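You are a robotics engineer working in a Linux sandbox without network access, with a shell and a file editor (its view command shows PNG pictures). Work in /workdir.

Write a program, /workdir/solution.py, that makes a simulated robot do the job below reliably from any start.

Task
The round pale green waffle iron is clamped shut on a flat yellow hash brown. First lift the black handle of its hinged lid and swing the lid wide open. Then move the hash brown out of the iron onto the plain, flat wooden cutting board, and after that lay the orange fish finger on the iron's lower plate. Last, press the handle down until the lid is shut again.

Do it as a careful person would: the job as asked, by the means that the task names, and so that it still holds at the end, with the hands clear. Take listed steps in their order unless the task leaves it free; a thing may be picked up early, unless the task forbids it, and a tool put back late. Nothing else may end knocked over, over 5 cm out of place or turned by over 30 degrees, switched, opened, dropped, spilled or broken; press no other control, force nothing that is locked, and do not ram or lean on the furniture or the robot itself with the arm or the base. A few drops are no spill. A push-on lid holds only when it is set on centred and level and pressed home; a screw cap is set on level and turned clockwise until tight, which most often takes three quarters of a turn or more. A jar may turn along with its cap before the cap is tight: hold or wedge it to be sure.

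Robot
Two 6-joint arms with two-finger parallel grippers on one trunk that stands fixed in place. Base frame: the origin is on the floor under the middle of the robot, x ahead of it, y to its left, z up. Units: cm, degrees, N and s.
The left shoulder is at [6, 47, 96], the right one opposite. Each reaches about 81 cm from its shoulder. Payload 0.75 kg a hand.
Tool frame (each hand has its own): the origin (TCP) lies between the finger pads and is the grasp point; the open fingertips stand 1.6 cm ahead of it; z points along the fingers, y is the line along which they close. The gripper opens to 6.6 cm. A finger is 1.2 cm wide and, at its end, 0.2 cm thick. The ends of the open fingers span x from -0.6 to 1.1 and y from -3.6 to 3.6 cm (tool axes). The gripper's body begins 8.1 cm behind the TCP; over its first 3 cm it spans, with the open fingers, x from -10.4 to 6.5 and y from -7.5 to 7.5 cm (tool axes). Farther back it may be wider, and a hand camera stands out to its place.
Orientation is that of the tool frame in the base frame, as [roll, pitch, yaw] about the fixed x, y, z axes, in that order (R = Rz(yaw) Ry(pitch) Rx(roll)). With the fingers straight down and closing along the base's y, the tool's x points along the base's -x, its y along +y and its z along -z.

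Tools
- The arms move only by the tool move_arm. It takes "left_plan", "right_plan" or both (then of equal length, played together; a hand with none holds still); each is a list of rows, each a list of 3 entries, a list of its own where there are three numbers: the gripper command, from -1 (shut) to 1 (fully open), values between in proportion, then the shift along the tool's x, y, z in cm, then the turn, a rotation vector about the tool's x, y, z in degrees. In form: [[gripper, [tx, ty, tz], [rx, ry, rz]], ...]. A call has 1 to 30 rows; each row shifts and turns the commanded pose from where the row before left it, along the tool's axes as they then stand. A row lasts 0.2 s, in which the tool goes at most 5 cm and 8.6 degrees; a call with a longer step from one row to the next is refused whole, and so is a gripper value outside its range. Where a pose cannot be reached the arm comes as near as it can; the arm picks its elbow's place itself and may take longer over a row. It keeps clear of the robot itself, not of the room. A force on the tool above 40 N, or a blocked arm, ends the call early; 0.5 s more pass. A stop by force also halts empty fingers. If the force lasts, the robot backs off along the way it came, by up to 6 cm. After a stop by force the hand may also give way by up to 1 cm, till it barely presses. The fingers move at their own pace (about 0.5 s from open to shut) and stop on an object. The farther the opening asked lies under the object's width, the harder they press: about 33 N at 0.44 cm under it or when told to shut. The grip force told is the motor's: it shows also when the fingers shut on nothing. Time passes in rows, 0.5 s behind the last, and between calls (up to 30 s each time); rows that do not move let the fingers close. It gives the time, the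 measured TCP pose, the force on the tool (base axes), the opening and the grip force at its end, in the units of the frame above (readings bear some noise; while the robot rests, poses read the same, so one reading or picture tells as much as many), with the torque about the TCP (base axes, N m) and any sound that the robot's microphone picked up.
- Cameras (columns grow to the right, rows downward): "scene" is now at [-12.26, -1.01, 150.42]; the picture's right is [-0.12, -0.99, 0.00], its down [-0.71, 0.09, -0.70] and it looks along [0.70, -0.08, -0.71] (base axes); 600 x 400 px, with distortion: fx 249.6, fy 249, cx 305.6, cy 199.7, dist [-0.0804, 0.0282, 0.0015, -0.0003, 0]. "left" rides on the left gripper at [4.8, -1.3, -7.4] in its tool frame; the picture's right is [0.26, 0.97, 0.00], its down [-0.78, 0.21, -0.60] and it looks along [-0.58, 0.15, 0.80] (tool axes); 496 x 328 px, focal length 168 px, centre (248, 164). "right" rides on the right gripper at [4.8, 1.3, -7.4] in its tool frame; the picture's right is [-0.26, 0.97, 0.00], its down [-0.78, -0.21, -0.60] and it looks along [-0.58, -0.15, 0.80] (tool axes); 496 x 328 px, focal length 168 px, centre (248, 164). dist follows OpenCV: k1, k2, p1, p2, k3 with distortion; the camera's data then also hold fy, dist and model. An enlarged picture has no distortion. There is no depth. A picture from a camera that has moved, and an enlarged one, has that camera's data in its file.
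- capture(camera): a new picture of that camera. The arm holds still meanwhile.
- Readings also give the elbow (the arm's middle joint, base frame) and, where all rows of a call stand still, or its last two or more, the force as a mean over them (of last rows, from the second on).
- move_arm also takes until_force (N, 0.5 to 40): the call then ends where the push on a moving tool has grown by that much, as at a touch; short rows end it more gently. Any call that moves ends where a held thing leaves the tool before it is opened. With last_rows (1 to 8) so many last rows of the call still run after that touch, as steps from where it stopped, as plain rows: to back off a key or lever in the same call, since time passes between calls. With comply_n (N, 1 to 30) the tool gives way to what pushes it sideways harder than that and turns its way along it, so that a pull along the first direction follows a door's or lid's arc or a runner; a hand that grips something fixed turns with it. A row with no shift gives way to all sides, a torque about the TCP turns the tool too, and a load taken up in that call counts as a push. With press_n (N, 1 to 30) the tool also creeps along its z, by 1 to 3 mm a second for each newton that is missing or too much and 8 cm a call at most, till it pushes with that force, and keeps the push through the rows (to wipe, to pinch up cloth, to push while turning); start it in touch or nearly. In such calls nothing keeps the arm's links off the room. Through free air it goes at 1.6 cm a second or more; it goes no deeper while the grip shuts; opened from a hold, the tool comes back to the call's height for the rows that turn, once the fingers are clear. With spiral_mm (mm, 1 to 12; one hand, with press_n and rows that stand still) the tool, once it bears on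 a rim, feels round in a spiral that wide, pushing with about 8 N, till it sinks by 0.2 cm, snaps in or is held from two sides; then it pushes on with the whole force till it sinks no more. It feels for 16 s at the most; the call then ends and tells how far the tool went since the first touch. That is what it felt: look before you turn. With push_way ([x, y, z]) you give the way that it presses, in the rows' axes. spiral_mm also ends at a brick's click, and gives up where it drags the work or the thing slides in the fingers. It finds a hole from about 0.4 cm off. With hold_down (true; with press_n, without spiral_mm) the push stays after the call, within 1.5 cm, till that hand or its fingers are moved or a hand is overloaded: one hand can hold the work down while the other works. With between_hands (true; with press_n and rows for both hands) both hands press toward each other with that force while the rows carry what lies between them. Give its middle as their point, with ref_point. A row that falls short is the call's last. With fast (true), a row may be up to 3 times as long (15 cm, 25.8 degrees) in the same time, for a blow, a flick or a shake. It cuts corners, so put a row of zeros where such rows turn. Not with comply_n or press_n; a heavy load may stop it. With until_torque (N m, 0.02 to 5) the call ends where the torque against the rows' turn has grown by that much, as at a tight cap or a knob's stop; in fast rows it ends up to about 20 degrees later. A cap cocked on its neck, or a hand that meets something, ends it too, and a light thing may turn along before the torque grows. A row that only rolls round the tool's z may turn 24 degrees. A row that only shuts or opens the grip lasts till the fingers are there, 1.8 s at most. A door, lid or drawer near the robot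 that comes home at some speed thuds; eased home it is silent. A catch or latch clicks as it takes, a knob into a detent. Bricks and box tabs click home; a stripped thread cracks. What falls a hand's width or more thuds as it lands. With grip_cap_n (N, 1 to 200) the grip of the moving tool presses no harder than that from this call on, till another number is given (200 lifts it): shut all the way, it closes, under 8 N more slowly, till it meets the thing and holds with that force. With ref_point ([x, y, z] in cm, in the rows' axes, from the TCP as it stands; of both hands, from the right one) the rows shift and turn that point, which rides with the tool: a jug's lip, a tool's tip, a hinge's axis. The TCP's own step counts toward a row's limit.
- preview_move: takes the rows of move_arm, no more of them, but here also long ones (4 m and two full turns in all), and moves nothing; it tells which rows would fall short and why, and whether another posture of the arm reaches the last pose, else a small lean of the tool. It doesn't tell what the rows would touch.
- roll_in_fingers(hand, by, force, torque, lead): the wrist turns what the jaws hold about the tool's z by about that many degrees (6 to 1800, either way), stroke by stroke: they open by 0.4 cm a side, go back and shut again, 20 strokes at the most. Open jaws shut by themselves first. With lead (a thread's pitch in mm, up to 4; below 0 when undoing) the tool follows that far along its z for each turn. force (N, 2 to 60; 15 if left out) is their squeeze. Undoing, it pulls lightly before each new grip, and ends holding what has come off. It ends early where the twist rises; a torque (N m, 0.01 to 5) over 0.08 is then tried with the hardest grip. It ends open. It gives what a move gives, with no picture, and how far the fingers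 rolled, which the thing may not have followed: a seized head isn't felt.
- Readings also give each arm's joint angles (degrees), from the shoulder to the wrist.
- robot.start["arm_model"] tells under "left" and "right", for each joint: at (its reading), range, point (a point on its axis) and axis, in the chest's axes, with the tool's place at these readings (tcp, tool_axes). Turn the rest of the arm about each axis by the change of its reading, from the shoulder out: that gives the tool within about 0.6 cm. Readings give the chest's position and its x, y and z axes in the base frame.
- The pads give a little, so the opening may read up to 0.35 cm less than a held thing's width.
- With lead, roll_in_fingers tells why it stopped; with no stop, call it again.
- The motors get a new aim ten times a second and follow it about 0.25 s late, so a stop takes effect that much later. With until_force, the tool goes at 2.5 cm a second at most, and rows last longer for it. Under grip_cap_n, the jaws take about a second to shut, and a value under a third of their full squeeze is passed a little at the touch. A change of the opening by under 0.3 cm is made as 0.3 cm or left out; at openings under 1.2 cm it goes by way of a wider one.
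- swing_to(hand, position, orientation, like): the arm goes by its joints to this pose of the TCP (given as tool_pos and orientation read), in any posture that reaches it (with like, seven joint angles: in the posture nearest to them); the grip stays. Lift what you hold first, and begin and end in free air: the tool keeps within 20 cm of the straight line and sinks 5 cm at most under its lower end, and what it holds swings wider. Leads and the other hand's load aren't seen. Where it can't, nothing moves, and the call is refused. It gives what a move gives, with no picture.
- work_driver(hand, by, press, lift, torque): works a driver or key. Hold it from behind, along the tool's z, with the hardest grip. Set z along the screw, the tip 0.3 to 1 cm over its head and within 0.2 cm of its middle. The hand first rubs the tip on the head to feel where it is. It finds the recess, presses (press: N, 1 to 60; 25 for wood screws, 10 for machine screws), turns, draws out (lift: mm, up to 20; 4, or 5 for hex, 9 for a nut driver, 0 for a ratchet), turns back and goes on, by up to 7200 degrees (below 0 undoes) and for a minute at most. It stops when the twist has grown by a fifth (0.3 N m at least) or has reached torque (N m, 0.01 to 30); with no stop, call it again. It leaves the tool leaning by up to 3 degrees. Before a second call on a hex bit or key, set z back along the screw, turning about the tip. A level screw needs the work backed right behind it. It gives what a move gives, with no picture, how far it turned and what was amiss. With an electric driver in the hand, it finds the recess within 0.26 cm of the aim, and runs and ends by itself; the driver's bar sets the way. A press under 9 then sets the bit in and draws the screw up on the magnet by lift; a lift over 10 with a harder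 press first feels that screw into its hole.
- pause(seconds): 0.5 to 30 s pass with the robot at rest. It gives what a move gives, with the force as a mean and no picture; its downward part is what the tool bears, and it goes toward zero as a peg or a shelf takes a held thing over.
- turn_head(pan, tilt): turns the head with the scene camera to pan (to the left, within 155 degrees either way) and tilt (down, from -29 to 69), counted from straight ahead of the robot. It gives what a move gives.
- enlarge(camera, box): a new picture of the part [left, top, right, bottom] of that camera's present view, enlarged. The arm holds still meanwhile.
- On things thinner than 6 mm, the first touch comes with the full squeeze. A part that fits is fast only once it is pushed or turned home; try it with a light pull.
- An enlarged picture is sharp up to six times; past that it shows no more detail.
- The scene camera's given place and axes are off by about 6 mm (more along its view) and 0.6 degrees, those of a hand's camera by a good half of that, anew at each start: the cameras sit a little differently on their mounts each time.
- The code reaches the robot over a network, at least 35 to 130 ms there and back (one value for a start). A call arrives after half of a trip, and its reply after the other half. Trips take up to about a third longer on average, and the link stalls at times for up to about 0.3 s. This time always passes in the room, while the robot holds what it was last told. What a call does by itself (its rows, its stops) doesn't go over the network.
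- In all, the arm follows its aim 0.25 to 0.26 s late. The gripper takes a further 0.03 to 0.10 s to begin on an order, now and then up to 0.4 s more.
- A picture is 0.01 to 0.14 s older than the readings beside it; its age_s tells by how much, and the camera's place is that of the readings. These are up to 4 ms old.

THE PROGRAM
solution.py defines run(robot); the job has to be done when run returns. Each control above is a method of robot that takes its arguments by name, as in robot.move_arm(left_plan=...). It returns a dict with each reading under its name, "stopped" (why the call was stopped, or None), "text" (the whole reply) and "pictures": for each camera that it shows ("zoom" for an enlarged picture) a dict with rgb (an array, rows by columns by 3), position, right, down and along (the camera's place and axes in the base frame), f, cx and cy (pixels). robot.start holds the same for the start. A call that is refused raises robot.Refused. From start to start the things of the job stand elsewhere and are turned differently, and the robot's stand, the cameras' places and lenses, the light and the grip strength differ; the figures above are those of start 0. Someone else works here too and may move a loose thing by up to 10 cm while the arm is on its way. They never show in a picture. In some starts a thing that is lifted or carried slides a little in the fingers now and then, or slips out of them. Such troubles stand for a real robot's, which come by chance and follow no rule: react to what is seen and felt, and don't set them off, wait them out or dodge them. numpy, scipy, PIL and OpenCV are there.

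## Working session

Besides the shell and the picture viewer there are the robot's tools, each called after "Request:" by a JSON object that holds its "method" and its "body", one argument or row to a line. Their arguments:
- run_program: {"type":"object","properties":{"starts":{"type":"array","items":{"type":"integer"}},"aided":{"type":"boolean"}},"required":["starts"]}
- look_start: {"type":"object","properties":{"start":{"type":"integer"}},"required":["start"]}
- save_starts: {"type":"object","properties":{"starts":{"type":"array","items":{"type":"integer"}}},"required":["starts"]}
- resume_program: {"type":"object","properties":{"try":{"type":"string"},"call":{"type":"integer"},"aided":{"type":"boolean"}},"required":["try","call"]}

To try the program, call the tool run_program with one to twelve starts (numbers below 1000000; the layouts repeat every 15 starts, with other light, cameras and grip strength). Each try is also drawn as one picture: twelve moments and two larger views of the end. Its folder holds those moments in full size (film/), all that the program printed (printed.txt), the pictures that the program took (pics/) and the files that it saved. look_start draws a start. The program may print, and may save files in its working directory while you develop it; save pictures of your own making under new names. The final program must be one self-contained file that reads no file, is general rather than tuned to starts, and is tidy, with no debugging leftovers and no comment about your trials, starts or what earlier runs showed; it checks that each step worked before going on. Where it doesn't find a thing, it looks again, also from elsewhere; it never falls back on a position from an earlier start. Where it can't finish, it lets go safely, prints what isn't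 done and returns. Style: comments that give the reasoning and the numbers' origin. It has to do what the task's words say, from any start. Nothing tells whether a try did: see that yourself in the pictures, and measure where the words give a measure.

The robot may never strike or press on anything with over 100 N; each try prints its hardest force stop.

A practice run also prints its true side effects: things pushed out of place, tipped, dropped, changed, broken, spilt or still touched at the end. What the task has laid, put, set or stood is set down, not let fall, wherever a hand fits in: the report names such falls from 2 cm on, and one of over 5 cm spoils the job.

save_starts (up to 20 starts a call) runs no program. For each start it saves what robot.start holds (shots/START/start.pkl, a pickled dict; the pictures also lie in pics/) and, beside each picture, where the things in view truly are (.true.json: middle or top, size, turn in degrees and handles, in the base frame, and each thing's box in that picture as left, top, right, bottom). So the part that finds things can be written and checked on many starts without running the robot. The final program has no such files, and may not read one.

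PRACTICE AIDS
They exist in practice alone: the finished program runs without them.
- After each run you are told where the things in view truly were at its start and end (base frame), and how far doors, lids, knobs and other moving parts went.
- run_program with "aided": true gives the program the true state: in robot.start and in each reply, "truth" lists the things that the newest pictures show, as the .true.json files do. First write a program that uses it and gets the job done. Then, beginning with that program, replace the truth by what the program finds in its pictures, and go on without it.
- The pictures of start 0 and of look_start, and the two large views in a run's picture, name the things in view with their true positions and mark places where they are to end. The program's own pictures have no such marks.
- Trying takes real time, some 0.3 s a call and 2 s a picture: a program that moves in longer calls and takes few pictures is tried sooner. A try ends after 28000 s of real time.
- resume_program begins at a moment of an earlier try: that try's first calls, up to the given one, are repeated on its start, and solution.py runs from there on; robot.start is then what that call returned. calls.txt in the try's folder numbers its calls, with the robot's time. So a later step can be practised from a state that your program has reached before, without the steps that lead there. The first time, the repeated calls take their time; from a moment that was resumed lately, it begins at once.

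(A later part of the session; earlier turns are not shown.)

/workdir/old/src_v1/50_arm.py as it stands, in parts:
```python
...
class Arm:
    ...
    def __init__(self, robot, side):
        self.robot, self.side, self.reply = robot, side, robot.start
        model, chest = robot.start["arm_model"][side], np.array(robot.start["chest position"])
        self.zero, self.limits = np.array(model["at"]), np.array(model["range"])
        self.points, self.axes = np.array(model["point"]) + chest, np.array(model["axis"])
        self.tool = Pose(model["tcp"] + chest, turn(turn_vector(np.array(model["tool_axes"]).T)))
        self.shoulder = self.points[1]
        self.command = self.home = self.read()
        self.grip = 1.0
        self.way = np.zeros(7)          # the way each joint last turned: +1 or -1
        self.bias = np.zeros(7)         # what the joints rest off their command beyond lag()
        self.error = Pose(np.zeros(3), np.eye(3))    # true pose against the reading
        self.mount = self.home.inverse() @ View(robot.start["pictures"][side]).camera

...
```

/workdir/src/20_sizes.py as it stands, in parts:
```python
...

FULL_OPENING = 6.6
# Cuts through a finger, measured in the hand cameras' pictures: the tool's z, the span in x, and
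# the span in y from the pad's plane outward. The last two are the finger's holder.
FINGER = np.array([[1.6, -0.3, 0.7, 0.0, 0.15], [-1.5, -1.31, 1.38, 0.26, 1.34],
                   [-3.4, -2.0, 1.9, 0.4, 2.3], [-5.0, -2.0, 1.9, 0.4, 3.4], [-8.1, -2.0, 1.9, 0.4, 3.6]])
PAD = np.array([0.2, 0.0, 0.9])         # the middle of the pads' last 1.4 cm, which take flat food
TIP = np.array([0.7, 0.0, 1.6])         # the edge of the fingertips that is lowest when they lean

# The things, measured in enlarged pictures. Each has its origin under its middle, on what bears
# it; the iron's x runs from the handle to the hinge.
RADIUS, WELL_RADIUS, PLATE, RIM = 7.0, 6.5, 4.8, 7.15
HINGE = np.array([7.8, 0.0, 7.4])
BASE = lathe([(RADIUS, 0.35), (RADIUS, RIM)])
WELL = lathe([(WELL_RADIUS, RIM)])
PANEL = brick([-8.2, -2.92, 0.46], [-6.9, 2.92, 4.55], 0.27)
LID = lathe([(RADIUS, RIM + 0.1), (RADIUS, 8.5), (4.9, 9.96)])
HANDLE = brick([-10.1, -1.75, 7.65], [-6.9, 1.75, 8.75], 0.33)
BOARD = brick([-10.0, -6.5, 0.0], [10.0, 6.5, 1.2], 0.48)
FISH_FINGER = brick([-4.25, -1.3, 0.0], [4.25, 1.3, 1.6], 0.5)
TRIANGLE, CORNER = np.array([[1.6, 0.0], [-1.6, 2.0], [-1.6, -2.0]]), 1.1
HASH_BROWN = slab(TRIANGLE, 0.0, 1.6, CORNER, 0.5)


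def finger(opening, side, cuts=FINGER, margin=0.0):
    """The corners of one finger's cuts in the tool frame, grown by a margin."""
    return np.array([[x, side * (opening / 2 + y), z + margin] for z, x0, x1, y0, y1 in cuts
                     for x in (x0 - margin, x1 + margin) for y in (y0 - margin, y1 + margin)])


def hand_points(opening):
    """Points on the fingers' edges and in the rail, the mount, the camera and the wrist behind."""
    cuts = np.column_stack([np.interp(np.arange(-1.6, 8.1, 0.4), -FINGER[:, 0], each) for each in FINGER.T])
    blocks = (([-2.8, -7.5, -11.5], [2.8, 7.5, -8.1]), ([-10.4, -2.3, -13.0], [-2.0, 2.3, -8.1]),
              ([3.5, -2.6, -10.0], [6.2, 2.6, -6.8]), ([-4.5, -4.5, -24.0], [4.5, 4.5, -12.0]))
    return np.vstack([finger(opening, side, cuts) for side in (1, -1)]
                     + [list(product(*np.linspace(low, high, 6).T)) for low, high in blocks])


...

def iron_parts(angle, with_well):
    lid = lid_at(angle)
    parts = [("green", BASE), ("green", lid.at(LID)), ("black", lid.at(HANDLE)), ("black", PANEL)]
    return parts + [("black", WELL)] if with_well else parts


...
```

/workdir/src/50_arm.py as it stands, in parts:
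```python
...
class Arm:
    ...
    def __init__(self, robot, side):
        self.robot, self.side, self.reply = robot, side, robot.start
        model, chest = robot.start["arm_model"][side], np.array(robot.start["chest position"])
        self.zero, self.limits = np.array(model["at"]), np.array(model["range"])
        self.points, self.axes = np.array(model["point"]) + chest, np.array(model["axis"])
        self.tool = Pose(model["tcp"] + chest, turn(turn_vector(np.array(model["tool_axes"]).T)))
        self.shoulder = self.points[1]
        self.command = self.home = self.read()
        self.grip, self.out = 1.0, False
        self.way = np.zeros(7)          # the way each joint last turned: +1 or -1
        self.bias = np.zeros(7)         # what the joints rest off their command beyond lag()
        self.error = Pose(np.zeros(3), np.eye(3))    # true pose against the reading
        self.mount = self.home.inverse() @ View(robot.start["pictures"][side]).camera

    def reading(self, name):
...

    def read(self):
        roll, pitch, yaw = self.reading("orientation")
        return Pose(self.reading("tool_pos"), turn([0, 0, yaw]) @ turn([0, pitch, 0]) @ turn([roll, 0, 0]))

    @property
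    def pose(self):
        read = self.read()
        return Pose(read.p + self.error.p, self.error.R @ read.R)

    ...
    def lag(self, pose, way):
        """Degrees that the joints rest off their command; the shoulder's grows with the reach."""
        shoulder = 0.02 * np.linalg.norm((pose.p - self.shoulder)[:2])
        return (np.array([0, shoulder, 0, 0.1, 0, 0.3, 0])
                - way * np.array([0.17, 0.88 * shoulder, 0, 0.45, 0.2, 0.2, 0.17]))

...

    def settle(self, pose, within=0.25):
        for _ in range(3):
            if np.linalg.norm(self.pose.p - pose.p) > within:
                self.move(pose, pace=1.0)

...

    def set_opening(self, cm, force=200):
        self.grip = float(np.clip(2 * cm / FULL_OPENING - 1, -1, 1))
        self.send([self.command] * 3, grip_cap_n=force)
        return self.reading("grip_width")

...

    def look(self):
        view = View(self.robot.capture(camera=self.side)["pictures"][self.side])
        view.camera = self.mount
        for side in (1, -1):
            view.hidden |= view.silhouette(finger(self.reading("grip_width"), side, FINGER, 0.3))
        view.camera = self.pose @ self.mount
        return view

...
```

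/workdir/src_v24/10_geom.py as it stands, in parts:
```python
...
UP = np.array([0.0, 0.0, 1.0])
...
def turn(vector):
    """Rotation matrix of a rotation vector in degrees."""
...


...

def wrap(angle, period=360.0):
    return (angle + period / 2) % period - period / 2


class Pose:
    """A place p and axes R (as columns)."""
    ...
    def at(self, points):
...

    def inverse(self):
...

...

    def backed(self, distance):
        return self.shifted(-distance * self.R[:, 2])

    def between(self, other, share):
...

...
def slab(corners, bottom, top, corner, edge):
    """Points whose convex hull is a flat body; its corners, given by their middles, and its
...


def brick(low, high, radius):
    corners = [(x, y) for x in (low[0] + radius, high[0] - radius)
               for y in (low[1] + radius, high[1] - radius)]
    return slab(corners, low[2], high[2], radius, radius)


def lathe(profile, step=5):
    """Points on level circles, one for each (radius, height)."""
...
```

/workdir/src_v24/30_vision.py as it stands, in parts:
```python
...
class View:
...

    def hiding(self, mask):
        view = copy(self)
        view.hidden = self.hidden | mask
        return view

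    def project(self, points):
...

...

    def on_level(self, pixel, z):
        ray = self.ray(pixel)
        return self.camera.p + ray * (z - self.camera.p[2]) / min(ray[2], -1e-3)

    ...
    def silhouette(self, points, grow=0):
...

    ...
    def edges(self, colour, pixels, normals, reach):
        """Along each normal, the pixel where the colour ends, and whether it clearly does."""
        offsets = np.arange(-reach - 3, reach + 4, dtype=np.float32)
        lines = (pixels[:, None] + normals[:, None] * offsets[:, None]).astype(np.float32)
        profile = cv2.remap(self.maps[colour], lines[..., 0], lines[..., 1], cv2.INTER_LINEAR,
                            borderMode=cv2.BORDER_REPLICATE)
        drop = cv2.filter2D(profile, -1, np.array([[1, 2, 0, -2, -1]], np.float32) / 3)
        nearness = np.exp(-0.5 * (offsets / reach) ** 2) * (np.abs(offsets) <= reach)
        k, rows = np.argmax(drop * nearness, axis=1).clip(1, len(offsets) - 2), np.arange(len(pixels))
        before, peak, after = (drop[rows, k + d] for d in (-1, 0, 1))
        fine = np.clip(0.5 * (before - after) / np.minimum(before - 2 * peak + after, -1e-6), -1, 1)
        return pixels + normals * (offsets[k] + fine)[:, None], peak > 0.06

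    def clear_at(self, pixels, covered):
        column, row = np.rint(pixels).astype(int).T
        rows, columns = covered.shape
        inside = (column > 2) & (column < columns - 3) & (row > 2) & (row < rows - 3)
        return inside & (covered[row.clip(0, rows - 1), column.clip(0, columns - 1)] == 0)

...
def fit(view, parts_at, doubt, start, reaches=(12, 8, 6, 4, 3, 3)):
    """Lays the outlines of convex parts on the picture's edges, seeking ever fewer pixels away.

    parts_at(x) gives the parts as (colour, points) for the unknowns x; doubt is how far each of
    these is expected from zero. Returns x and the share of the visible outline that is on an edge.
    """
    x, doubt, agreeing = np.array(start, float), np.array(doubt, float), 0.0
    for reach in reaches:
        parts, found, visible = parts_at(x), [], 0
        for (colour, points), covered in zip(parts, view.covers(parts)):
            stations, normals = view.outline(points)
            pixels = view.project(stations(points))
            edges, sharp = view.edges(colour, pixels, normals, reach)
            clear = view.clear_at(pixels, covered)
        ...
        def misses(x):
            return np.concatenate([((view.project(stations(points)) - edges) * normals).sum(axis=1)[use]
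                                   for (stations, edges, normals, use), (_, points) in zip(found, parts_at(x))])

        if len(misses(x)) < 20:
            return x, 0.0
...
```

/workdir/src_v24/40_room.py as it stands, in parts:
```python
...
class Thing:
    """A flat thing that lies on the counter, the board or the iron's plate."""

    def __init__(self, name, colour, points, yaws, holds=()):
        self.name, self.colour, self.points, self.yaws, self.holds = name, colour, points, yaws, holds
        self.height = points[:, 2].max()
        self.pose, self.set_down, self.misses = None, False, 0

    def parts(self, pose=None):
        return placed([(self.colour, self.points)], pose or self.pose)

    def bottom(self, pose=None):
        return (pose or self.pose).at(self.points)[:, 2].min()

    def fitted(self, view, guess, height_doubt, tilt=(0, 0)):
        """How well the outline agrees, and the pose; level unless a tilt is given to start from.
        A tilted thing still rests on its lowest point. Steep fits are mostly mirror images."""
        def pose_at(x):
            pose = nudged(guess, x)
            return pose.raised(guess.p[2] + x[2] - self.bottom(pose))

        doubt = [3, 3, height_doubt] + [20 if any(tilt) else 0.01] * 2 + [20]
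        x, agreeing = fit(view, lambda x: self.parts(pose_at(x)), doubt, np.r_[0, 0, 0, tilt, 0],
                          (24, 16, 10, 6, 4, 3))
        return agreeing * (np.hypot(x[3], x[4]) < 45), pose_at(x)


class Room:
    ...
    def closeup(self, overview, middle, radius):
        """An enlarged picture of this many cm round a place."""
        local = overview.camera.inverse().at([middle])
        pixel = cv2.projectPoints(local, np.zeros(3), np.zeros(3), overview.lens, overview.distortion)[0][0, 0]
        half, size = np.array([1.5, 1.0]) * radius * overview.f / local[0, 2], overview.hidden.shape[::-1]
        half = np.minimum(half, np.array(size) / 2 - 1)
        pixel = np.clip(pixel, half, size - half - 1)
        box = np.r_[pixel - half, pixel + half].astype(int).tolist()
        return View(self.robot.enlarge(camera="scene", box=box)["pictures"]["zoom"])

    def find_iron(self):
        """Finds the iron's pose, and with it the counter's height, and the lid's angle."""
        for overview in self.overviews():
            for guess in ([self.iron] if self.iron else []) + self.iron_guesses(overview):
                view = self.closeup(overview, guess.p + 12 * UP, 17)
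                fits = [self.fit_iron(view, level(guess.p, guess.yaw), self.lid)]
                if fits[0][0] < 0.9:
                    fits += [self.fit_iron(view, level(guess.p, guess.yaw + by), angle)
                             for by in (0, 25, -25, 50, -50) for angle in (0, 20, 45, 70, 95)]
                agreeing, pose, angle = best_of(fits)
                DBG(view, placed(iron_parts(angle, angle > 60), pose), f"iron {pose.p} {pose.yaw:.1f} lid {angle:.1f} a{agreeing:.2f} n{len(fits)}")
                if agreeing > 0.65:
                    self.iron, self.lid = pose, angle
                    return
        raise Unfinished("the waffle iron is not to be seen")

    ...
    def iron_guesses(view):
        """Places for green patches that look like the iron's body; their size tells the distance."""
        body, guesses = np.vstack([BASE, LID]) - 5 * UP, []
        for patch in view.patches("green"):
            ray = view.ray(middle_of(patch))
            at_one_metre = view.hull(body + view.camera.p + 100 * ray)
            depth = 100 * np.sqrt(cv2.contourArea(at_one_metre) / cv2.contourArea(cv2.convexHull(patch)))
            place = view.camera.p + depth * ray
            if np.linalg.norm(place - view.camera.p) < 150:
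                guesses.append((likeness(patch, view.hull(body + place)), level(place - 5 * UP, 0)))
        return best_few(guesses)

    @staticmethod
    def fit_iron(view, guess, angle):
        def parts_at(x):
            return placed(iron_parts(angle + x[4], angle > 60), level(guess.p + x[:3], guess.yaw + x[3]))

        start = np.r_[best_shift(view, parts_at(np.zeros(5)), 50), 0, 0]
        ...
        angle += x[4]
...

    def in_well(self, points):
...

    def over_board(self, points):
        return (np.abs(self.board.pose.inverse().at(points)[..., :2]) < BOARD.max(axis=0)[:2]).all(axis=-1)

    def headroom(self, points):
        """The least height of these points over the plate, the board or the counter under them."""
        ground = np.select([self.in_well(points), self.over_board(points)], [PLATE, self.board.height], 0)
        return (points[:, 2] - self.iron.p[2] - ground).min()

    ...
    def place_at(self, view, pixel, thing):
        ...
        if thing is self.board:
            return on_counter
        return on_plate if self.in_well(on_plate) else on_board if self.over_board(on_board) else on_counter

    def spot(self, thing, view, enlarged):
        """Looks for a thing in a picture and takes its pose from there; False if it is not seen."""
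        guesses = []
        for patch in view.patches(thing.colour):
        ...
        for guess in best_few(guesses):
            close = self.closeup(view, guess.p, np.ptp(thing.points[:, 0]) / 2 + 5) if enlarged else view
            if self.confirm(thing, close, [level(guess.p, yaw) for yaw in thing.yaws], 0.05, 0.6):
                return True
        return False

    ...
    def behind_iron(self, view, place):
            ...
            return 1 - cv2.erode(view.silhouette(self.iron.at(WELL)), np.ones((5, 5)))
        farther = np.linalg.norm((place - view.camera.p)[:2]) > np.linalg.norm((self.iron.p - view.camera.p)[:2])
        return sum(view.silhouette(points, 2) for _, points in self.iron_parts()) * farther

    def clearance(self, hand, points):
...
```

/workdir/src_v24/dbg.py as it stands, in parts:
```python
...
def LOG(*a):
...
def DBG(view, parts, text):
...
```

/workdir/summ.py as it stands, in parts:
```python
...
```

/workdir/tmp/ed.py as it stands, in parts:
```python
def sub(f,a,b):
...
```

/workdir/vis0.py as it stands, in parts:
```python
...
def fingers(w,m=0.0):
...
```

Request:
{"method": "run_program", "body": {
  "starts": [42,45,47,48,50,51],
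  "aided": true
}}

```text
start 42: the program ran to its end; ended at 264 s after 182 calls; force stops 0; side effects: none; picture: runs/025_start42/film.png
truly, at the start (base frame, cm): waffle iron lid middle [46.8, 2.0, 99.5], turned to -0.0 degrees (shut 0.0, open 100.0); small wooden board top [44.0, 23.0, 92.2], turned 0.0 degrees; fish finger middle [52.1, -13.3, 91.8], turned 115.0 degrees; small wooden board middle [44.0, 23.0, 91.6], turned 0.0 degrees; juice glass middle [63.0, 59.0, 95.3], turned -90.0 degrees
truly, at the end (base frame, cm): waffle iron lid middle [46.4, 1.5, 99.5], turned to -0.0 degrees (shut 0.0, open 100.0); hash brown middle [44.0, 22.7, 93.0], turned 7.0 degrees; small wooden board top [44.0, 22.8, 92.2], turned 0.0 degrees; fish finger middle [46.4, 1.2, 96.6], turned 53.0 degrees; waffle iron top [46.6, 1.5, 95.8], turned -87.0 degrees; small wooden board middle [44.0, 22.8, 91.6], turned 0.0 degrees; juice glass middle [63.0, 59.0, 95.3], turned -90.0 degrees; utensil unit top drawer middle [49.5, 61.8, 77.1], slid to 0.0 (shut 0.0, open 37.0)
truly, parts that move: waffle iron lid turns from 0 (shut) to 100 (open) degrees: -0 at the start, -0 to 99.6 on the way, -0 at the end; waffle iron switch turns from -11 (shut) to 11 (open) degrees: -11 at the start, -11 to -11 on the way, -11 at the end; baking unit top drawer slides from 0 (shut) to 370 (open) mm: 0 at the start, 0 to 0 on the way, 0 at the end; vacuum canister pump slides from 0 (shut) to 26 (open) mm: -0 at the start, -0 to -0 on the way, -0 at the end; utensil unit top drawer slides from 0 (shut) to 370 (open) mm: 0 at the start, 0 to 0 on the way, 0 at the end
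DROP at [ 39.69  16.75 105.55]
Trying again: injected drop
DROP at [ 45.54   1.12 102.14]
Trying again: injected drop
Done.

start 45: the program ran to its end; ended at 274 s after 193 calls; force stops 0; side effects: none; picture: runs/025_start45/film.png
truly, at the start (base frame, cm): waffle iron lid middle [46.8, 2.0, 99.5], turned to -0.0 degrees (shut 0.0, open 100.0); small wooden board top [44.0, 23.0, 92.2], turned 0.0 degrees; fish finger middle [44.1, -13.3, 91.8], turned 79.0 degrees; small wooden board middle [44.0, 23.0, 91.6], turned 0.0 degrees; juice glass middle [63.0, 59.0, 95.3], turned -90.0 degrees
truly, at the end (base frame, cm): waffle iron lid middle [46.8, 2.0, 99.5], turned to -0.0 degrees (shut 0.0, open 100.0); hash brown middle [44.0, 23.1, 93.0], turned 7.0 degrees; small wooden board top [44.0, 23.0, 92.2], turned 0.0 degrees; fish finger middle [46.9, 2.0, 96.6], turned 50.0 degrees; waffle iron top [47.0, 2.0, 95.8], turned -90.0 degrees; small wooden board middle [44.0, 23.0, 91.6], turned 0.0 degrees; juice glass middle [63.0, 59.0, 95.3], turned -90.0 degrees
truly, parts that move: waffle iron lid turns from 0 (shut) to 100 (open) degrees: -0 at the start, -0 to 98.8 on the way, -0 at the end; waffle iron switch turns from -11 (shut) to 11 (open) degrees: -11 at the start, -11 to -11 on the way, -11 at the end; baking unit top drawer slides from 0 (shut) to 370 (open) mm: 0 at the start, 0 to 0 on the way, 0 at the end; vacuum canister pump slides from 0 (shut) to 26 (open) mm: -0 at the start, -0 to -0 on the way, -0 at the end
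DROP at [ 40.84  15.2  103.89]
Trying again: injected drop
Trying again: the fish finger is not where it was
DROP at [ 40.32  -7.65 106.3 ]
Trying again: injected drop
Done.

start 47: the program ran to its end; ended at 243 s after 184 calls; force stops 0; side effects: none; picture: runs/025_start47/film.png
truly, at the start (base frame, cm): waffle iron lid middle [46.8, 2.0, 99.5], turned to -0.0 degrees (shut 0.0, open 100.0); small wooden board top [44.0, 23.0, 92.2], turned 0.0 degrees; fish finger middle [31.8, -7.3, 91.8], turned 93.0 degrees; small wooden board middle [44.0, 23.0, 91.6], turned 0.0 degrees; juice glass middle [63.0, 59.0, 95.3], turned -90.0 degrees
truly, at the end (base frame, cm): waffle iron lid middle [46.8, 2.0, 99.5], turned to -0.0 degrees (shut 0.0, open 100.0); hash brown middle [43.7, 23.2, 93.0], turned -89.0 degrees; small wooden board top [44.0, 23.0, 92.2], turned 0.0 degrees; fish finger middle [46.8, 2.3, 96.6], turned 50.0 degrees; waffle iron top [47.0, 2.0, 95.8], turned -90.0 degrees; small wooden board middle [44.0, 23.0, 91.6], turned 0.0 degrees; juice glass middle [63.0, 59.0, 95.3], turned -90.0 degrees
truly, parts that move: waffle iron lid turns from 0 (shut) to 100 (open) degrees: -0 at the start, -0 to 97.4 on the way, -0 at the end; waffle iron switch turns from -11 (shut) to 11 (open) degrees: -11 at the start, -11 to -11 on the way, -11 at the end; baking unit top drawer slides from 0 (shut) to 370 (open) mm: 0 at the start, 0 to 0 on the way, 0 at the end; vacuum canister pump slides from 0 (shut) to 26 (open) mm: -0 at the start, -0 to -0 on the way, -0 at the end
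DROP at [ 45.93   2.79 101.57]
Trying again: injected drop
DROP at [ 35.06  -1.57 101.71]
Trying again: injected drop
Done.

start 48: the program ran to its end; ended at 244 s after 187 calls; force stops 0; side effects: none; picture: runs/025_start48/film.png
truly, at the start (base frame, cm): waffle iron lid middle [46.8, 2.0, 99.5], turned to -0.0 degrees (shut 0.0, open 100.0); small wooden board top [44.0, 23.0, 92.2], turned 0.0 degrees; fish finger middle [41.3, -9.9, 91.8], turned -173.0 degrees; small wooden board middle [44.0, 23.0, 91.6], turned 0.0 degrees; juice glass middle [63.0, 59.0, 95.3], turned -90.0 degrees
truly, at the end (base frame, cm): waffle iron lid middle [46.8, 2.0, 99.5], turned to -0.0 degrees (shut 0.0, open 100.0); hash brown middle [43.9, 23.0, 93.0], turned -91.0 degrees; small wooden board top [44.0, 23.0, 92.2], turned 0.0 degrees; fish finger middle [47.0, 2.0, 96.6], turned -149.0 degrees; waffle iron top [47.0, 2.0, 95.8], turned -90.0 degrees; small wooden board middle [44.0, 23.0, 91.6], turned 0.0 degrees; juice glass middle [63.0, 59.0, 95.3], turned -90.0 degrees
truly, parts that move: waffle iron lid turns from 0 (shut) to 100 (open) degrees: -0 at the start, -0 to 97.6 on the way, -0 at the end; waffle iron switch turns from -11 (shut) to 11 (open) degrees: -11 at the start, -11 to -11 on the way, -11 at the end; baking unit top drawer slides from 0 (shut) to 370 (open) mm: 0 at the start, 0 to 0 on the way, 0 at the end; vacuum canister pump slides from 0 (shut) to 26 (open) mm: -0 at the start, -0 to -0 on the way, -0 at the end
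DROP at [ 44.15   7.03 102.1 ]
Trying again: injected drop
DROP at [39.7  -8.52 97.28]
Trying again: injected drop
Done.

start 50: the program ran to its end; ended at 263 s after 189 calls; force stops 0; side effects: none; picture: runs/025_start50/film.png
truly, at the start (base frame, cm): waffle iron lid middle [46.8, 2.0, 99.5], turned to -0.0 degrees (shut 0.0, open 100.0); small wooden board top [44.0, 23.0, 92.2], turned 0.0 degrees; fish finger middle [34.8, -10.6, 91.8], turned 121.0 degrees; small wooden board middle [44.0, 23.0, 91.6], turned 0.0 degrees; juice glass middle [63.0, 59.0, 95.3], turned -90.0 degrees
truly, at the end (base frame, cm): waffle iron lid middle [46.9, 2.1, 99.5], turned to 0.1 degrees (shut 0.0, open 100.0); hash brown middle [43.6, 22.8, 93.0], turned -34.0 degrees; small wooden board top [44.1, 23.1, 92.2], turned 0.0 degrees; fish finger middle [47.2, 2.2, 96.6], turned -49.0 degrees; waffle iron top [47.1, 2.1, 95.8], turned -90.0 degrees; small wooden board middle [44.1, 23.1, 91.6], turned 0.0 degrees; juice glass middle [63.0, 59.0, 95.3], turned -90.0 degrees
truly, parts that move: waffle iron lid turns from 0 (shut) to 100 (open) degrees: -0 at the start, -0 to 98 on the way, 0.1 at the end; waffle iron switch turns from -11 (shut) to 11 (open) degrees: -11 at the start, -11 to -11 on the way, -11 at the end; baking unit top drawer slides from 0 (shut) to 370 (open) mm: 0 at the start, 0 to 0 on the way, 0 at the end; vacuum canister pump slides from 0 (shut) to 26 (open) mm: -0 at the start, -0 to -0 on the way, -0 at the end
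DROP at [ 41.13  13.71 102.86]
Trying again: injected drop
DROP at [ 41.49   7.98 107.43]
Trying again: injected drop
Done.

start 51: the program ran to its end; ended at 241 s after 181 calls; force stops 0; side effects: none; picture: runs/025_start51/film.png
truly, at the start (base frame, cm): waffle iron lid middle [46.8, 2.0, 99.5], turned to -0.0 degrees (shut 0.0, open 100.0); small wooden board top [44.0, 23.0, 92.2], turned 0.0 degrees; fish finger middle [43.1, -8.6, 91.8], turned 178.0 degrees; small wooden board middle [44.0, 23.0, 91.6], turned 0.0 degrees; juice glass middle [63.0, 59.0, 95.3], turned -90.0 degrees
truly, at the end (base frame, cm): waffle iron lid middle [46.5, 1.7, 99.5], turned to -0.0 degrees (shut 0.0, open 100.0); hash brown middle [44.2, 23.2, 93.0], turned -32.0 degrees; small wooden board top [44.0, 23.0, 92.2], turned 0.0 degrees; fish finger middle [46.9, 1.8, 96.6], turned 30.0 degrees; waffle iron top [46.7, 1.7, 95.8], turned -89.0 degrees; small wooden board middle [44.0, 23.0, 91.6], turned 0.0 degrees; juice glass middle [63.0, 59.0, 95.3], turned -90.0 degrees
truly, parts that move: waffle iron lid turns from 0 (shut) to 100 (open) degrees: -0 at the start, -0 to 97 on the way, -0 at the end; waffle iron switch turns from -11 (shut) to 11 (open) degrees: -11 at the start, -11 to -11 on the way, -11 at the end; baking unit top drawer slides from 0 (shut) to 370 (open) mm: 0 at the start, 0 to 0 on the way, 0 at the end; vacuum canister pump slides from 0 (shut) to 26 (open) mm: -0 at the start, -0 to -0 on the way, -0 at the end
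DROP at [ 38.96  17.78 104.47]
Trying again: injected drop
DROP at [ 41.4   -4.73 107.74]
Trying again: injected drop
Done.
```

```bash
cd /workdir && python3 summ.py 025; grep -h "X release\|X grasp" runs/025*/log.txt | tr -s ' ' | paste - - | head -30
```

```text
025_start42 Fmax27 I.98 s.94 s.95 s.94 s.93 s.94 s.92 I.98 I.98 C.91 H.92 |l0.72,h-32,l30| s.86 H.90(5.1) s.86 H.98(4.8) H.97 H1 <DROP at [ 39.69  16.75 105.55]> <injected drop> I.99 C.81 H.87 |l2.86,h-99,l17| s.99 H.90(0.5) H.90 H.90 H.90 s1 s1 I.99 C.94 H.93 I.98 F1 |r-0.16,h115,l50| s.79 F1(-0.4) F.94 F1 F.90 s.91 <DROP at [ 45.54   1.12 102.14]> <injected drop> I.98 F1 |r0.94,h51,l35| s.87 F1(4.8) s.81 F1(4.8) F.88 F.96 s.84 s.92 I.98 F1 I.98 s.89 s.79 I.97 I.97 C1 H.31 H.96 <Done.>
025_start45 Fmax26 I.89 s.92 s.94 s.93 s.91 I.95 I.96 C1 H.91 |l0.75,h-32,l30| s.90 H1(4.8) s.89 H1(4.9) H.99 H.95 <DROP at [ 40.84  15.2  103.89]> <injected drop> I.96 C.39 C.93 H.79 |l3.04,h-90,l17| s1 H.90(0.5) H.90 H.90 H.90 s1 s1 I.96 C1 H.95 I.95 F1 |r1.15,h79,l40| s.85 F1(-0.5) F.00 <the fish finger is not where it was> I.95 F1 |r1.19,h76,l40| s.81 F1(-0.5) F1 F.94 F1 <DROP at [ 40.32  -7.65 106.3 ]> <injected drop> I.93 F1 |r1.20,h57,l40| s.79 F1(-0.2) F1 F1 F1 s.87 s.89 I.96 F1 I.95 s.91 s.81 I.90 I.90 C1 H.32 H.97 <Done.>
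025_start47 Fmax29 I.96 s.97 s.96 s.94 s.92 I.97 I.97 C1 H.93 |l0.73,h-33,l30| s.89 H1(4.8) s.87 H1(4.8) H.99 H.97 <DROP at [ 45.93   2.79 101.57]> <injected drop> I.97 C1 H.93 |l0.68,h-33,l25| s.90 H.97(4.8) s.87 H.98(4.8) H.93 H.86 s1 s1 I.97 C1 H.82 I.97 F1 |l1.29,h-87,l30| s.97 F1(-0.2) F1 F1 F1 <DROP at [ 35.06  -1.57 101.71]> <injected drop> I.97 F1 |r0.89,h104,l40| s.92 F1(-0.2) F1 F1 F1 s.79 s.89 I.98 F1 I.97 s.90 s.97 s.82 I.96 I.96 C1 H.86 <Done.>
025_start48 Fmax27 I.95 s.98 s.97 s.96 s.88 s.92 s.90 I.98 I.98 C.96 H.91 |l0.74,h-32,l30| s.93 H1(4.8) s.89 H1(4.8) H1 H1 <DROP at [ 44.15   7.03 102.1 ]> <injected drop> I.97 C.97 H.92 |l0.34,h-44,l25| s.89 H.94(4.8) s.90 H.98(4.8) H.99 H.80 s1 s1 I.97 C.97 H.82 I.97 F1 |r1.20,h8,l40| s.93 F1(-0.1) F1 F1 F1 <DROP at [39.7  -8.52 97.28]> <injected drop> I.97 F1 |r1.20,h9,l40| s.94 F1(0.0) F1 F1 F1 s.91 s.88 I.97 F.98 I.98 s.94 s.95 s.92 I.93 I.96 C.99 H.87 <Done.>
025_start50 Fmax31 I.93 s.97 s.96 s.91 s.94 s.93 s.92 I.95 I.96 C1 H.87 |l0.73,h-32,l30| s.93 H1(4.8) s.89 H1(4.8) H1 H.99 <DROP at [ 41.13  13.71 102.86]> <injected drop> I.95 C.44 C.94 H.78 |l1.18,h-124,l15| s.96 H.90(0.4) H.90 H.90 H.90 s1 s1 I.95 C1 H1 I.95 F1 |l1.41,h-60,l35| s.97 F1(-0.3) F1 F1 F1 s.94 <DROP at [ 41.49   7.98 107.43]> <injected drop> I.95 F.90 |l1.59,h-88,l19| s.96 F.90(0.4) F.90 F.90 F.90 s.95 s.75 I.96 F.89 I.96 s.96 s.95 s.82 I.93 I.93 C1 H1 <Done.>
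025_start51 Fmax31 I.94 s.91 s.91 s.92 s.92 I.97 I.97 C1 H.89 |l0.73,h-32,l30| s.92 H1(4.8) s.91 H.98(4.8) H.98 H.98 <DROP at [ 38.96  17.78 104.47]> <injected drop> I.97 C.94 H.81 |l1.41,h-91,l25| s.96 H1(0.9) H1 H1 H.98 s1 s1 I.97 C1 H.99 I.97 F1 |r1.18,h-2,l40| s.98 F1(-0.1) F1 F1 F1 s.91 <DROP at [ 41.4   -4.73 107.74]> <injected drop> I.97 F1 |r1.20,h80,l40| s.78 F1(-0.5) F1 F.94 F.90 s.91 s.90 I.98 F1 I.97 s.84 s.92 s.77 I.94 I.92 C1 H.98 <Done.>
 X grasp off [ 0.08 -0.03 0.63]	 X grasp off [ 0.06 -0.04 0.09]
 X release off [0.07 0.07 0.12]	 X grasp off [-0.01 -0.05 0.03]
 X grasp off [-0.31 -0.18 0.36]	 X release off [-0.07 -0.04 0.13]
 X grasp off [-0.02 0.1 -0.05]	 X grasp off [-0.18 0.07 0.21]
 X release off [0.02 0.09 0.06]	 X grasp off [-0.07 -0.16 0.18]
 X grasp off [-0.16 0.09 0.04]	 X release off [-0.02 0.02 0.27]
 X grasp off [0.06 0.17 0.34]	 X grasp off [0.08 0.12 0.05]
 X release off [-0.04 0.15 -0.01]	 X grasp off [0.03 0.03 0.05]
 X grasp off [ 0.19 -0.05 0.4 ]	 X release off [-0.16 0.16 0.31]
 X grasp off [0.14 0.02 0.16]	 X grasp off [0.04 0.24 0.38]
 X release off [-0.08 -0.05 -0.05]	 X grasp off [-0.17 -0.04 0.03]
 X grasp off [ 0.05 -0.05 0.08]	 X release off [0.08 0.01 0.18]
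 X grasp off [-0.1 0.27 0.16]	 X grasp off [-0.07 0.04 0.02]
 X release off [-0.11 -0.17 -0.09]	 X grasp off [0.33 0.09 0.68]
 X grasp off [-0.21 -0.01 0.05]	 X release off [0.17 0.03 0.25]
 X grasp off [0.12 0.04 0.16]	 X grasp off [ 0.15 -0.1 0.06]
 X release off [0.03 0.01 0.17]	 X grasp off [-0.06 -0.18 0.48]
 X grasp off [ 0.06 -0.08 0.05]	 X release off [0.02 0.11 0.04]
```

```bash
cd /workdir && cat > src/00_head.py <<'EOF'
"""Opens the waffle iron, moves the hash brown onto the board, lays the fish finger in, shuts the lid.

Things are found by laying the outlines of simple models on the edges in the pictures. The scene
camera gives their places in the room. The arms misread their own poses by up to 6 degrees, so
before a hand touches anything it corrects its pose by its own camera's view of the iron or the
board. Each step is tried until the scene camera shows that it is done.

Units are cm, degrees and N.
"""

EOF
cat > build.sh <<'EOF'
#!/bin/sh
# build.sh [python line for the debug part]
cd /workdir; (cat src/[0-9]0_*.py; echo; echo "$1"; cat src/dbg.py) > solution.py
python3 tmp/names.py
EOF
cat > final.sh <<'EOF'
#!/bin/sh
cd /workdir; cat src/[0-9]0_*.py | grep -v '^ *DBG[A-Z]*(' > solution.py
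python3 tmp/names.py; grep -n 'DBG\|LOG' solution.py; awk 'length>105{print FILENAME": "FNR": "length}' solution.py; wc -l solution.py
EOF
chmod +x final.sh
python3 - <<'EOF'
exec(open('/workdir/tmp/ed.py').read())
# ---- geometry
sub('10_geom.py','''def wrap(angle, period=360.0):
    return (angle + period / 2) % period - period / 2


''','')
sub('10_geom.py','''    def backed(self, distance):
''','''    def backed(self, distance):
        """A hand's pose drawn back along its fingers."""
''')
sub('10_geom.py','''def brick(low, high, radius):
''','''def brick(low, high, radius):
    """Points whose convex hull is a box with rounded edges."""
''')
# ---- sizes
between('20_sizes.py','FULL_OPENING = 6.6','def finger(','''FULL_OPENING = 6.6
# Cuts through a finger, measured in the hand cameras' pictures: the tool's z, the span in x, and
# the span in y from the pad's plane outward. The last two are the finger's holder.
FINGER = np.array([[1.6, -0.3, 0.7, 0.0, 0.15],
                   [-1.5, -1.31, 1.38, 0.26, 1.34],
                   [-3.4, -2.0, 1.9, 0.4, 2.3],
                   [-5.0, -2.0, 1.9, 0.4, 3.4],
                   [-8.1, -2.0, 1.9, 0.4, 3.6]])
PAD = np.array([0.2, 0.0, 0.9])         # the middle of the pads' last 1.4 cm, which take flat food
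TIP = np.array([0.7, 0.0, 1.6])         # the edge of the fingertips that is lowest when they lean

# The things' shapes, measured in enlarged pictures. Each has its origin under its middle, on what
# bears it; the iron's x runs from the handle to the hinge.
RADIUS, WELL_RADIUS = 7.0, 6.5          # the iron's wall, outside and inside
PLATE, RIM = 4.8, 7.15                  # the heights of the lower plate and of the wall round it
HINGE = np.array([7.8, 0.0, 7.4])
BASE = lathe([(RADIUS, 0.35), (RADIUS, RIM)])
WELL = lathe([(WELL_RADIUS, RIM)])
PANEL = brick([-8.2, -2.92, 0.46], [-6.9, 2.92, 4.55], 0.27)
LID = lathe([(RADIUS, RIM + 0.1), (RADIUS, 8.5), (4.9, 9.96)])
HANDLE = brick([-10.1, -1.75, 7.65], [-6.9, 1.75, 8.75], 0.33)
BOARD = brick([-10.0, -6.5, 0.0], [10.0, 6.5, 1.2], 0.48)
FISH_FINGER = brick([-4.25, -1.3, 0.0], [4.25, 1.3, 1.6], 0.5)
TRIANGLE, CORNER = np.array([[1.6, 0.0], [-1.6, 2.0], [-1.6, -2.0]]), 1.1
HASH_BROWN = slab(TRIANGLE, 0.0, 1.6, CORNER, 0.5)


''')
between('20_sizes.py','def hand_points(','    blocks = ','''def hand_points(opening):
    """Points on the fingers' edges and in the rail, the mount, the camera and the wrist behind.
    These four fill out the spans that are given for the gripper's body."""
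    depths = np.arange(-1.6, 8.1, 0.4)
    cuts = np.column_stack([np.interp(depths, -FINGER[:, 0], each) for each in FINGER.T])
''')
sub('20_sizes.py','''def iron_parts(angle, with_well):
''','''def iron_parts(angle, with_well):
    """The iron as (colour, points) of convex parts. Its well shows once the lid is 60 degrees open."""
''')
# ---- pictures
sub('30_vision.py','''    def hiding(self, mask):
''','''    def hiding(self, mask):
        """The same view, with more pixels left out of every fit."""
''')
sub('30_vision.py','''    def on_level(self, pixel, z):
''','''    def on_level(self, pixel, z):
        """The point at height z that is seen in a pixel."""
''')
sub('30_vision.py','''        """Along each normal, the pixel where the colour ends, and whether it clearly does."""
''','''        """Along each normal, the pixel where the colour ends, and whether it clearly does:
        by 0.06, some 15 grey levels, which is well above the grain."""
''')
sub('30_vision.py','''        fine = np.clip(0.5''','''        # The top of a parabola through the three steepest drops gives a fraction of a pixel.
        fine = np.clip(0.5''')
sub('30_vision.py','''    def clear_at(self, pixels, covered):
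''','''    def clear_at(self, pixels, covered):
        """Which pixels lie in the picture and are not covered."""
''')
sub('30_vision.py','''    these is expected from zero. Returns x and the share of the visible outline that is on an edge.
''','''    these is expected from zero. Returns x and the share of the visible outline that is on an edge,
    to within the blur of 1.3 pixels. That share is 0.8 or more for a true fit, less with shadows
    or glare, and mostly under 0.5 for a false one.
''')
sub('30_vision.py','''            return np.concatenate([((view.project(stations(points)) - edges) * normals).sum(axis=1)[use]
                                   for (stations, edges, normals, use), (_, points) in zip(found, parts_at(x))])
''','''            return np.concatenate([
                ((view.project(stations(points)) - edges) * normals).sum(axis=1)[use]
                for (stations, edges, normals, use), (_, points) in zip(found, parts_at(x))])
''')
# ---- room
sub('40_room.py','''    """A flat thing that lies on the counter, the board or the iron's plate."""
''','''    """A flat thing that lies on the counter, the board or the iron's plate. It is sought at the
    given yaws; holds are the ways to grip it, each as middle, heading of the pads and width."""
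''')
sub('40_room.py','''        pixel = cv2.projectPoints(local, np.zeros(3), np.zeros(3), overview.lens, overview.distortion)[0][0, 0]
        half, size = np.array([1.5, 1.0]) * radius * overview.f / local[0, 2], overview.hidden.shape[::-1]
        half = np.minimum(half, np.array(size) / 2 - 1)
''','''        pixels, _ = cv2.projectPoints(local, np.zeros(3), np.zeros(3), overview.lens, overview.distortion)
        size = np.array(overview.hidden.shape[::-1])
        half = np.minimum(np.array([1.5, 1.0]) * radius * overview.f / local[0, 2], size / 2 - 1)
''')
sub('40_room.py','pixel = np.clip(pixel, half, size - half - 1)','pixel = np.clip(pixels[0, 0], half, size - half - 1)')
sub('40_room.py','''                view = self.closeup(overview, guess.p + 12 * UP, 17)
''','''                view = self.closeup(overview, guess.p + 12 * UP, 17)    # opened, it is 23 cm tall
''')
sub('40_room.py','''            depth = 100 * np.sqrt(cv2.contourArea(at_one_metre) / cv2.contourArea(cv2.convexHull(patch)))
            place = view.camera.p + depth * ray
            if np.linalg.norm(place - view.camera.p) < 150:
''','''            size = cv2.contourArea(cv2.convexHull(patch)) / cv2.contourArea(at_one_metre)
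            place = view.camera.p + 100 / np.sqrt(size) * ray
            if np.linalg.norm(place - view.camera.p) < 150:     # beyond that no arm reaches
''')
sub('40_room.py','''    def fit_iron(view, guess, angle):
''','''    def fit_iron(view, guess, angle):
        """How well the outline agrees, the pose and the lid's angle, which lies within its stops."""
''')
sub('40_room.py','''        return (np.abs(self.board.pose.inverse().at(points)[..., :2]) < BOARD.max(axis=0)[:2]).all(axis=-1)
''','''        by_board = self.board.pose.inverse().at(points)
        return (np.abs(by_board) < BOARD.max(axis=0))[..., :2].all(axis=-1)
''')
sub('40_room.py','''        ground = np.select([self.in_well(points), self.over_board(points)], [PLATE, self.board.height], 0)
''','''        ground = np.select([self.in_well(points), self.over_board(points)], [PLATE, self.board.height])
''')
sub('40_room.py','''            return on_counter
        return on_plate if self.in_well(on_plate) else on_board if self.over_board(on_board) else on_counter
''','''            return on_counter
        if self.in_well(on_plate):
            return on_plate
        return on_board if self.over_board(on_board) else on_counter
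''')
sub('40_room.py','''        """Looks for a thing in a picture and takes its pose from there; False if it is not seen."""
''','''        """Looks for a thing among the patches of its colour that are of about its size and within
        the arms' reach, and takes its pose from there; False if it is not seen."""
''')
sub('40_room.py','''            close = self.closeup(view, guess.p, np.ptp(thing.points[:, 0]) / 2 + 5) if enlarged else view
''','''            radius = np.ptp(thing.points[:, 0]) / 2 + 5
            close = self.closeup(view, guess.p, radius) if enlarged else view
''')
sub('40_room.py','''        farther = np.linalg.norm((place - view.camera.p)[:2]) > np.linalg.norm((self.iron.p - view.camera.p)[:2])
        return sum(view.silhouette(points, 2) for _, points in self.iron_parts()) * farther
''','''        to_place, to_iron = (np.linalg.norm((p - view.camera.p)[:2]) for p in (place, self.iron.p))
        return sum(view.silhouette(points, 2) for _, points in self.iron_parts()) * (to_place > to_iron)
''')
# ---- arm
sub('50_arm.py','''        self.grip, self.out = 1.0, False
''','''        self.grip = 1.0
        self.out = False                # whether the hand has left its home
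''')
sub('50_arm.py','''        return Pose(self.reading("tool_pos"), turn([0, 0, yaw]) @ turn([0, pitch, 0]) @ turn([roll, 0, 0]))
''','''        R = turn([0, 0, yaw]) @ turn([0, pitch, 0]) @ turn([roll, 0, 0])
        return Pose(self.reading("tool_pos"), R)
''')
sub('50_arm.py','''    def pose(self):
''','''    def pose(self):
        """Where the hand truly is, by its reading and its camera's last correction."""
''')
sub('50_arm.py','''        """Degrees that the joints rest off their command; the shoulder's grows with the reach."""
''','''        """Degrees that the joints rest off their command, measured as reading less command: a sag,
        and friction against the way that each turns. The shoulder's grows with the reach."""
''')
sub('50_arm.py','''    def settle(self, pose, within=0.25):
''','''    def settle(self, pose, within=0.25):
        """Repeats a move, each time with a better bias, until the hand rests near the pose."""
''')
sub('50_arm.py','''    def set_opening(self, cm, force=200):
''','''    def set_opening(self, cm, force=200):
        """Gives the fingers three rows, 0.6 s, to get there, and returns their opening."""
''')
sub('50_arm.py','''    def look(self):
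''','''    def look(self):
        """The hand camera's view, with the fingers left out of it."""
''')
EOF
grep -n "wrap(" src/*.py tmp/bench.py | head; ./final.sh
```

```text
solution.py: 68: 112
solution.py: 427: 106
solution.py: 873: 113
solution.py: 988: 108
solution.py: 1015: 109
1096 solution.py
```

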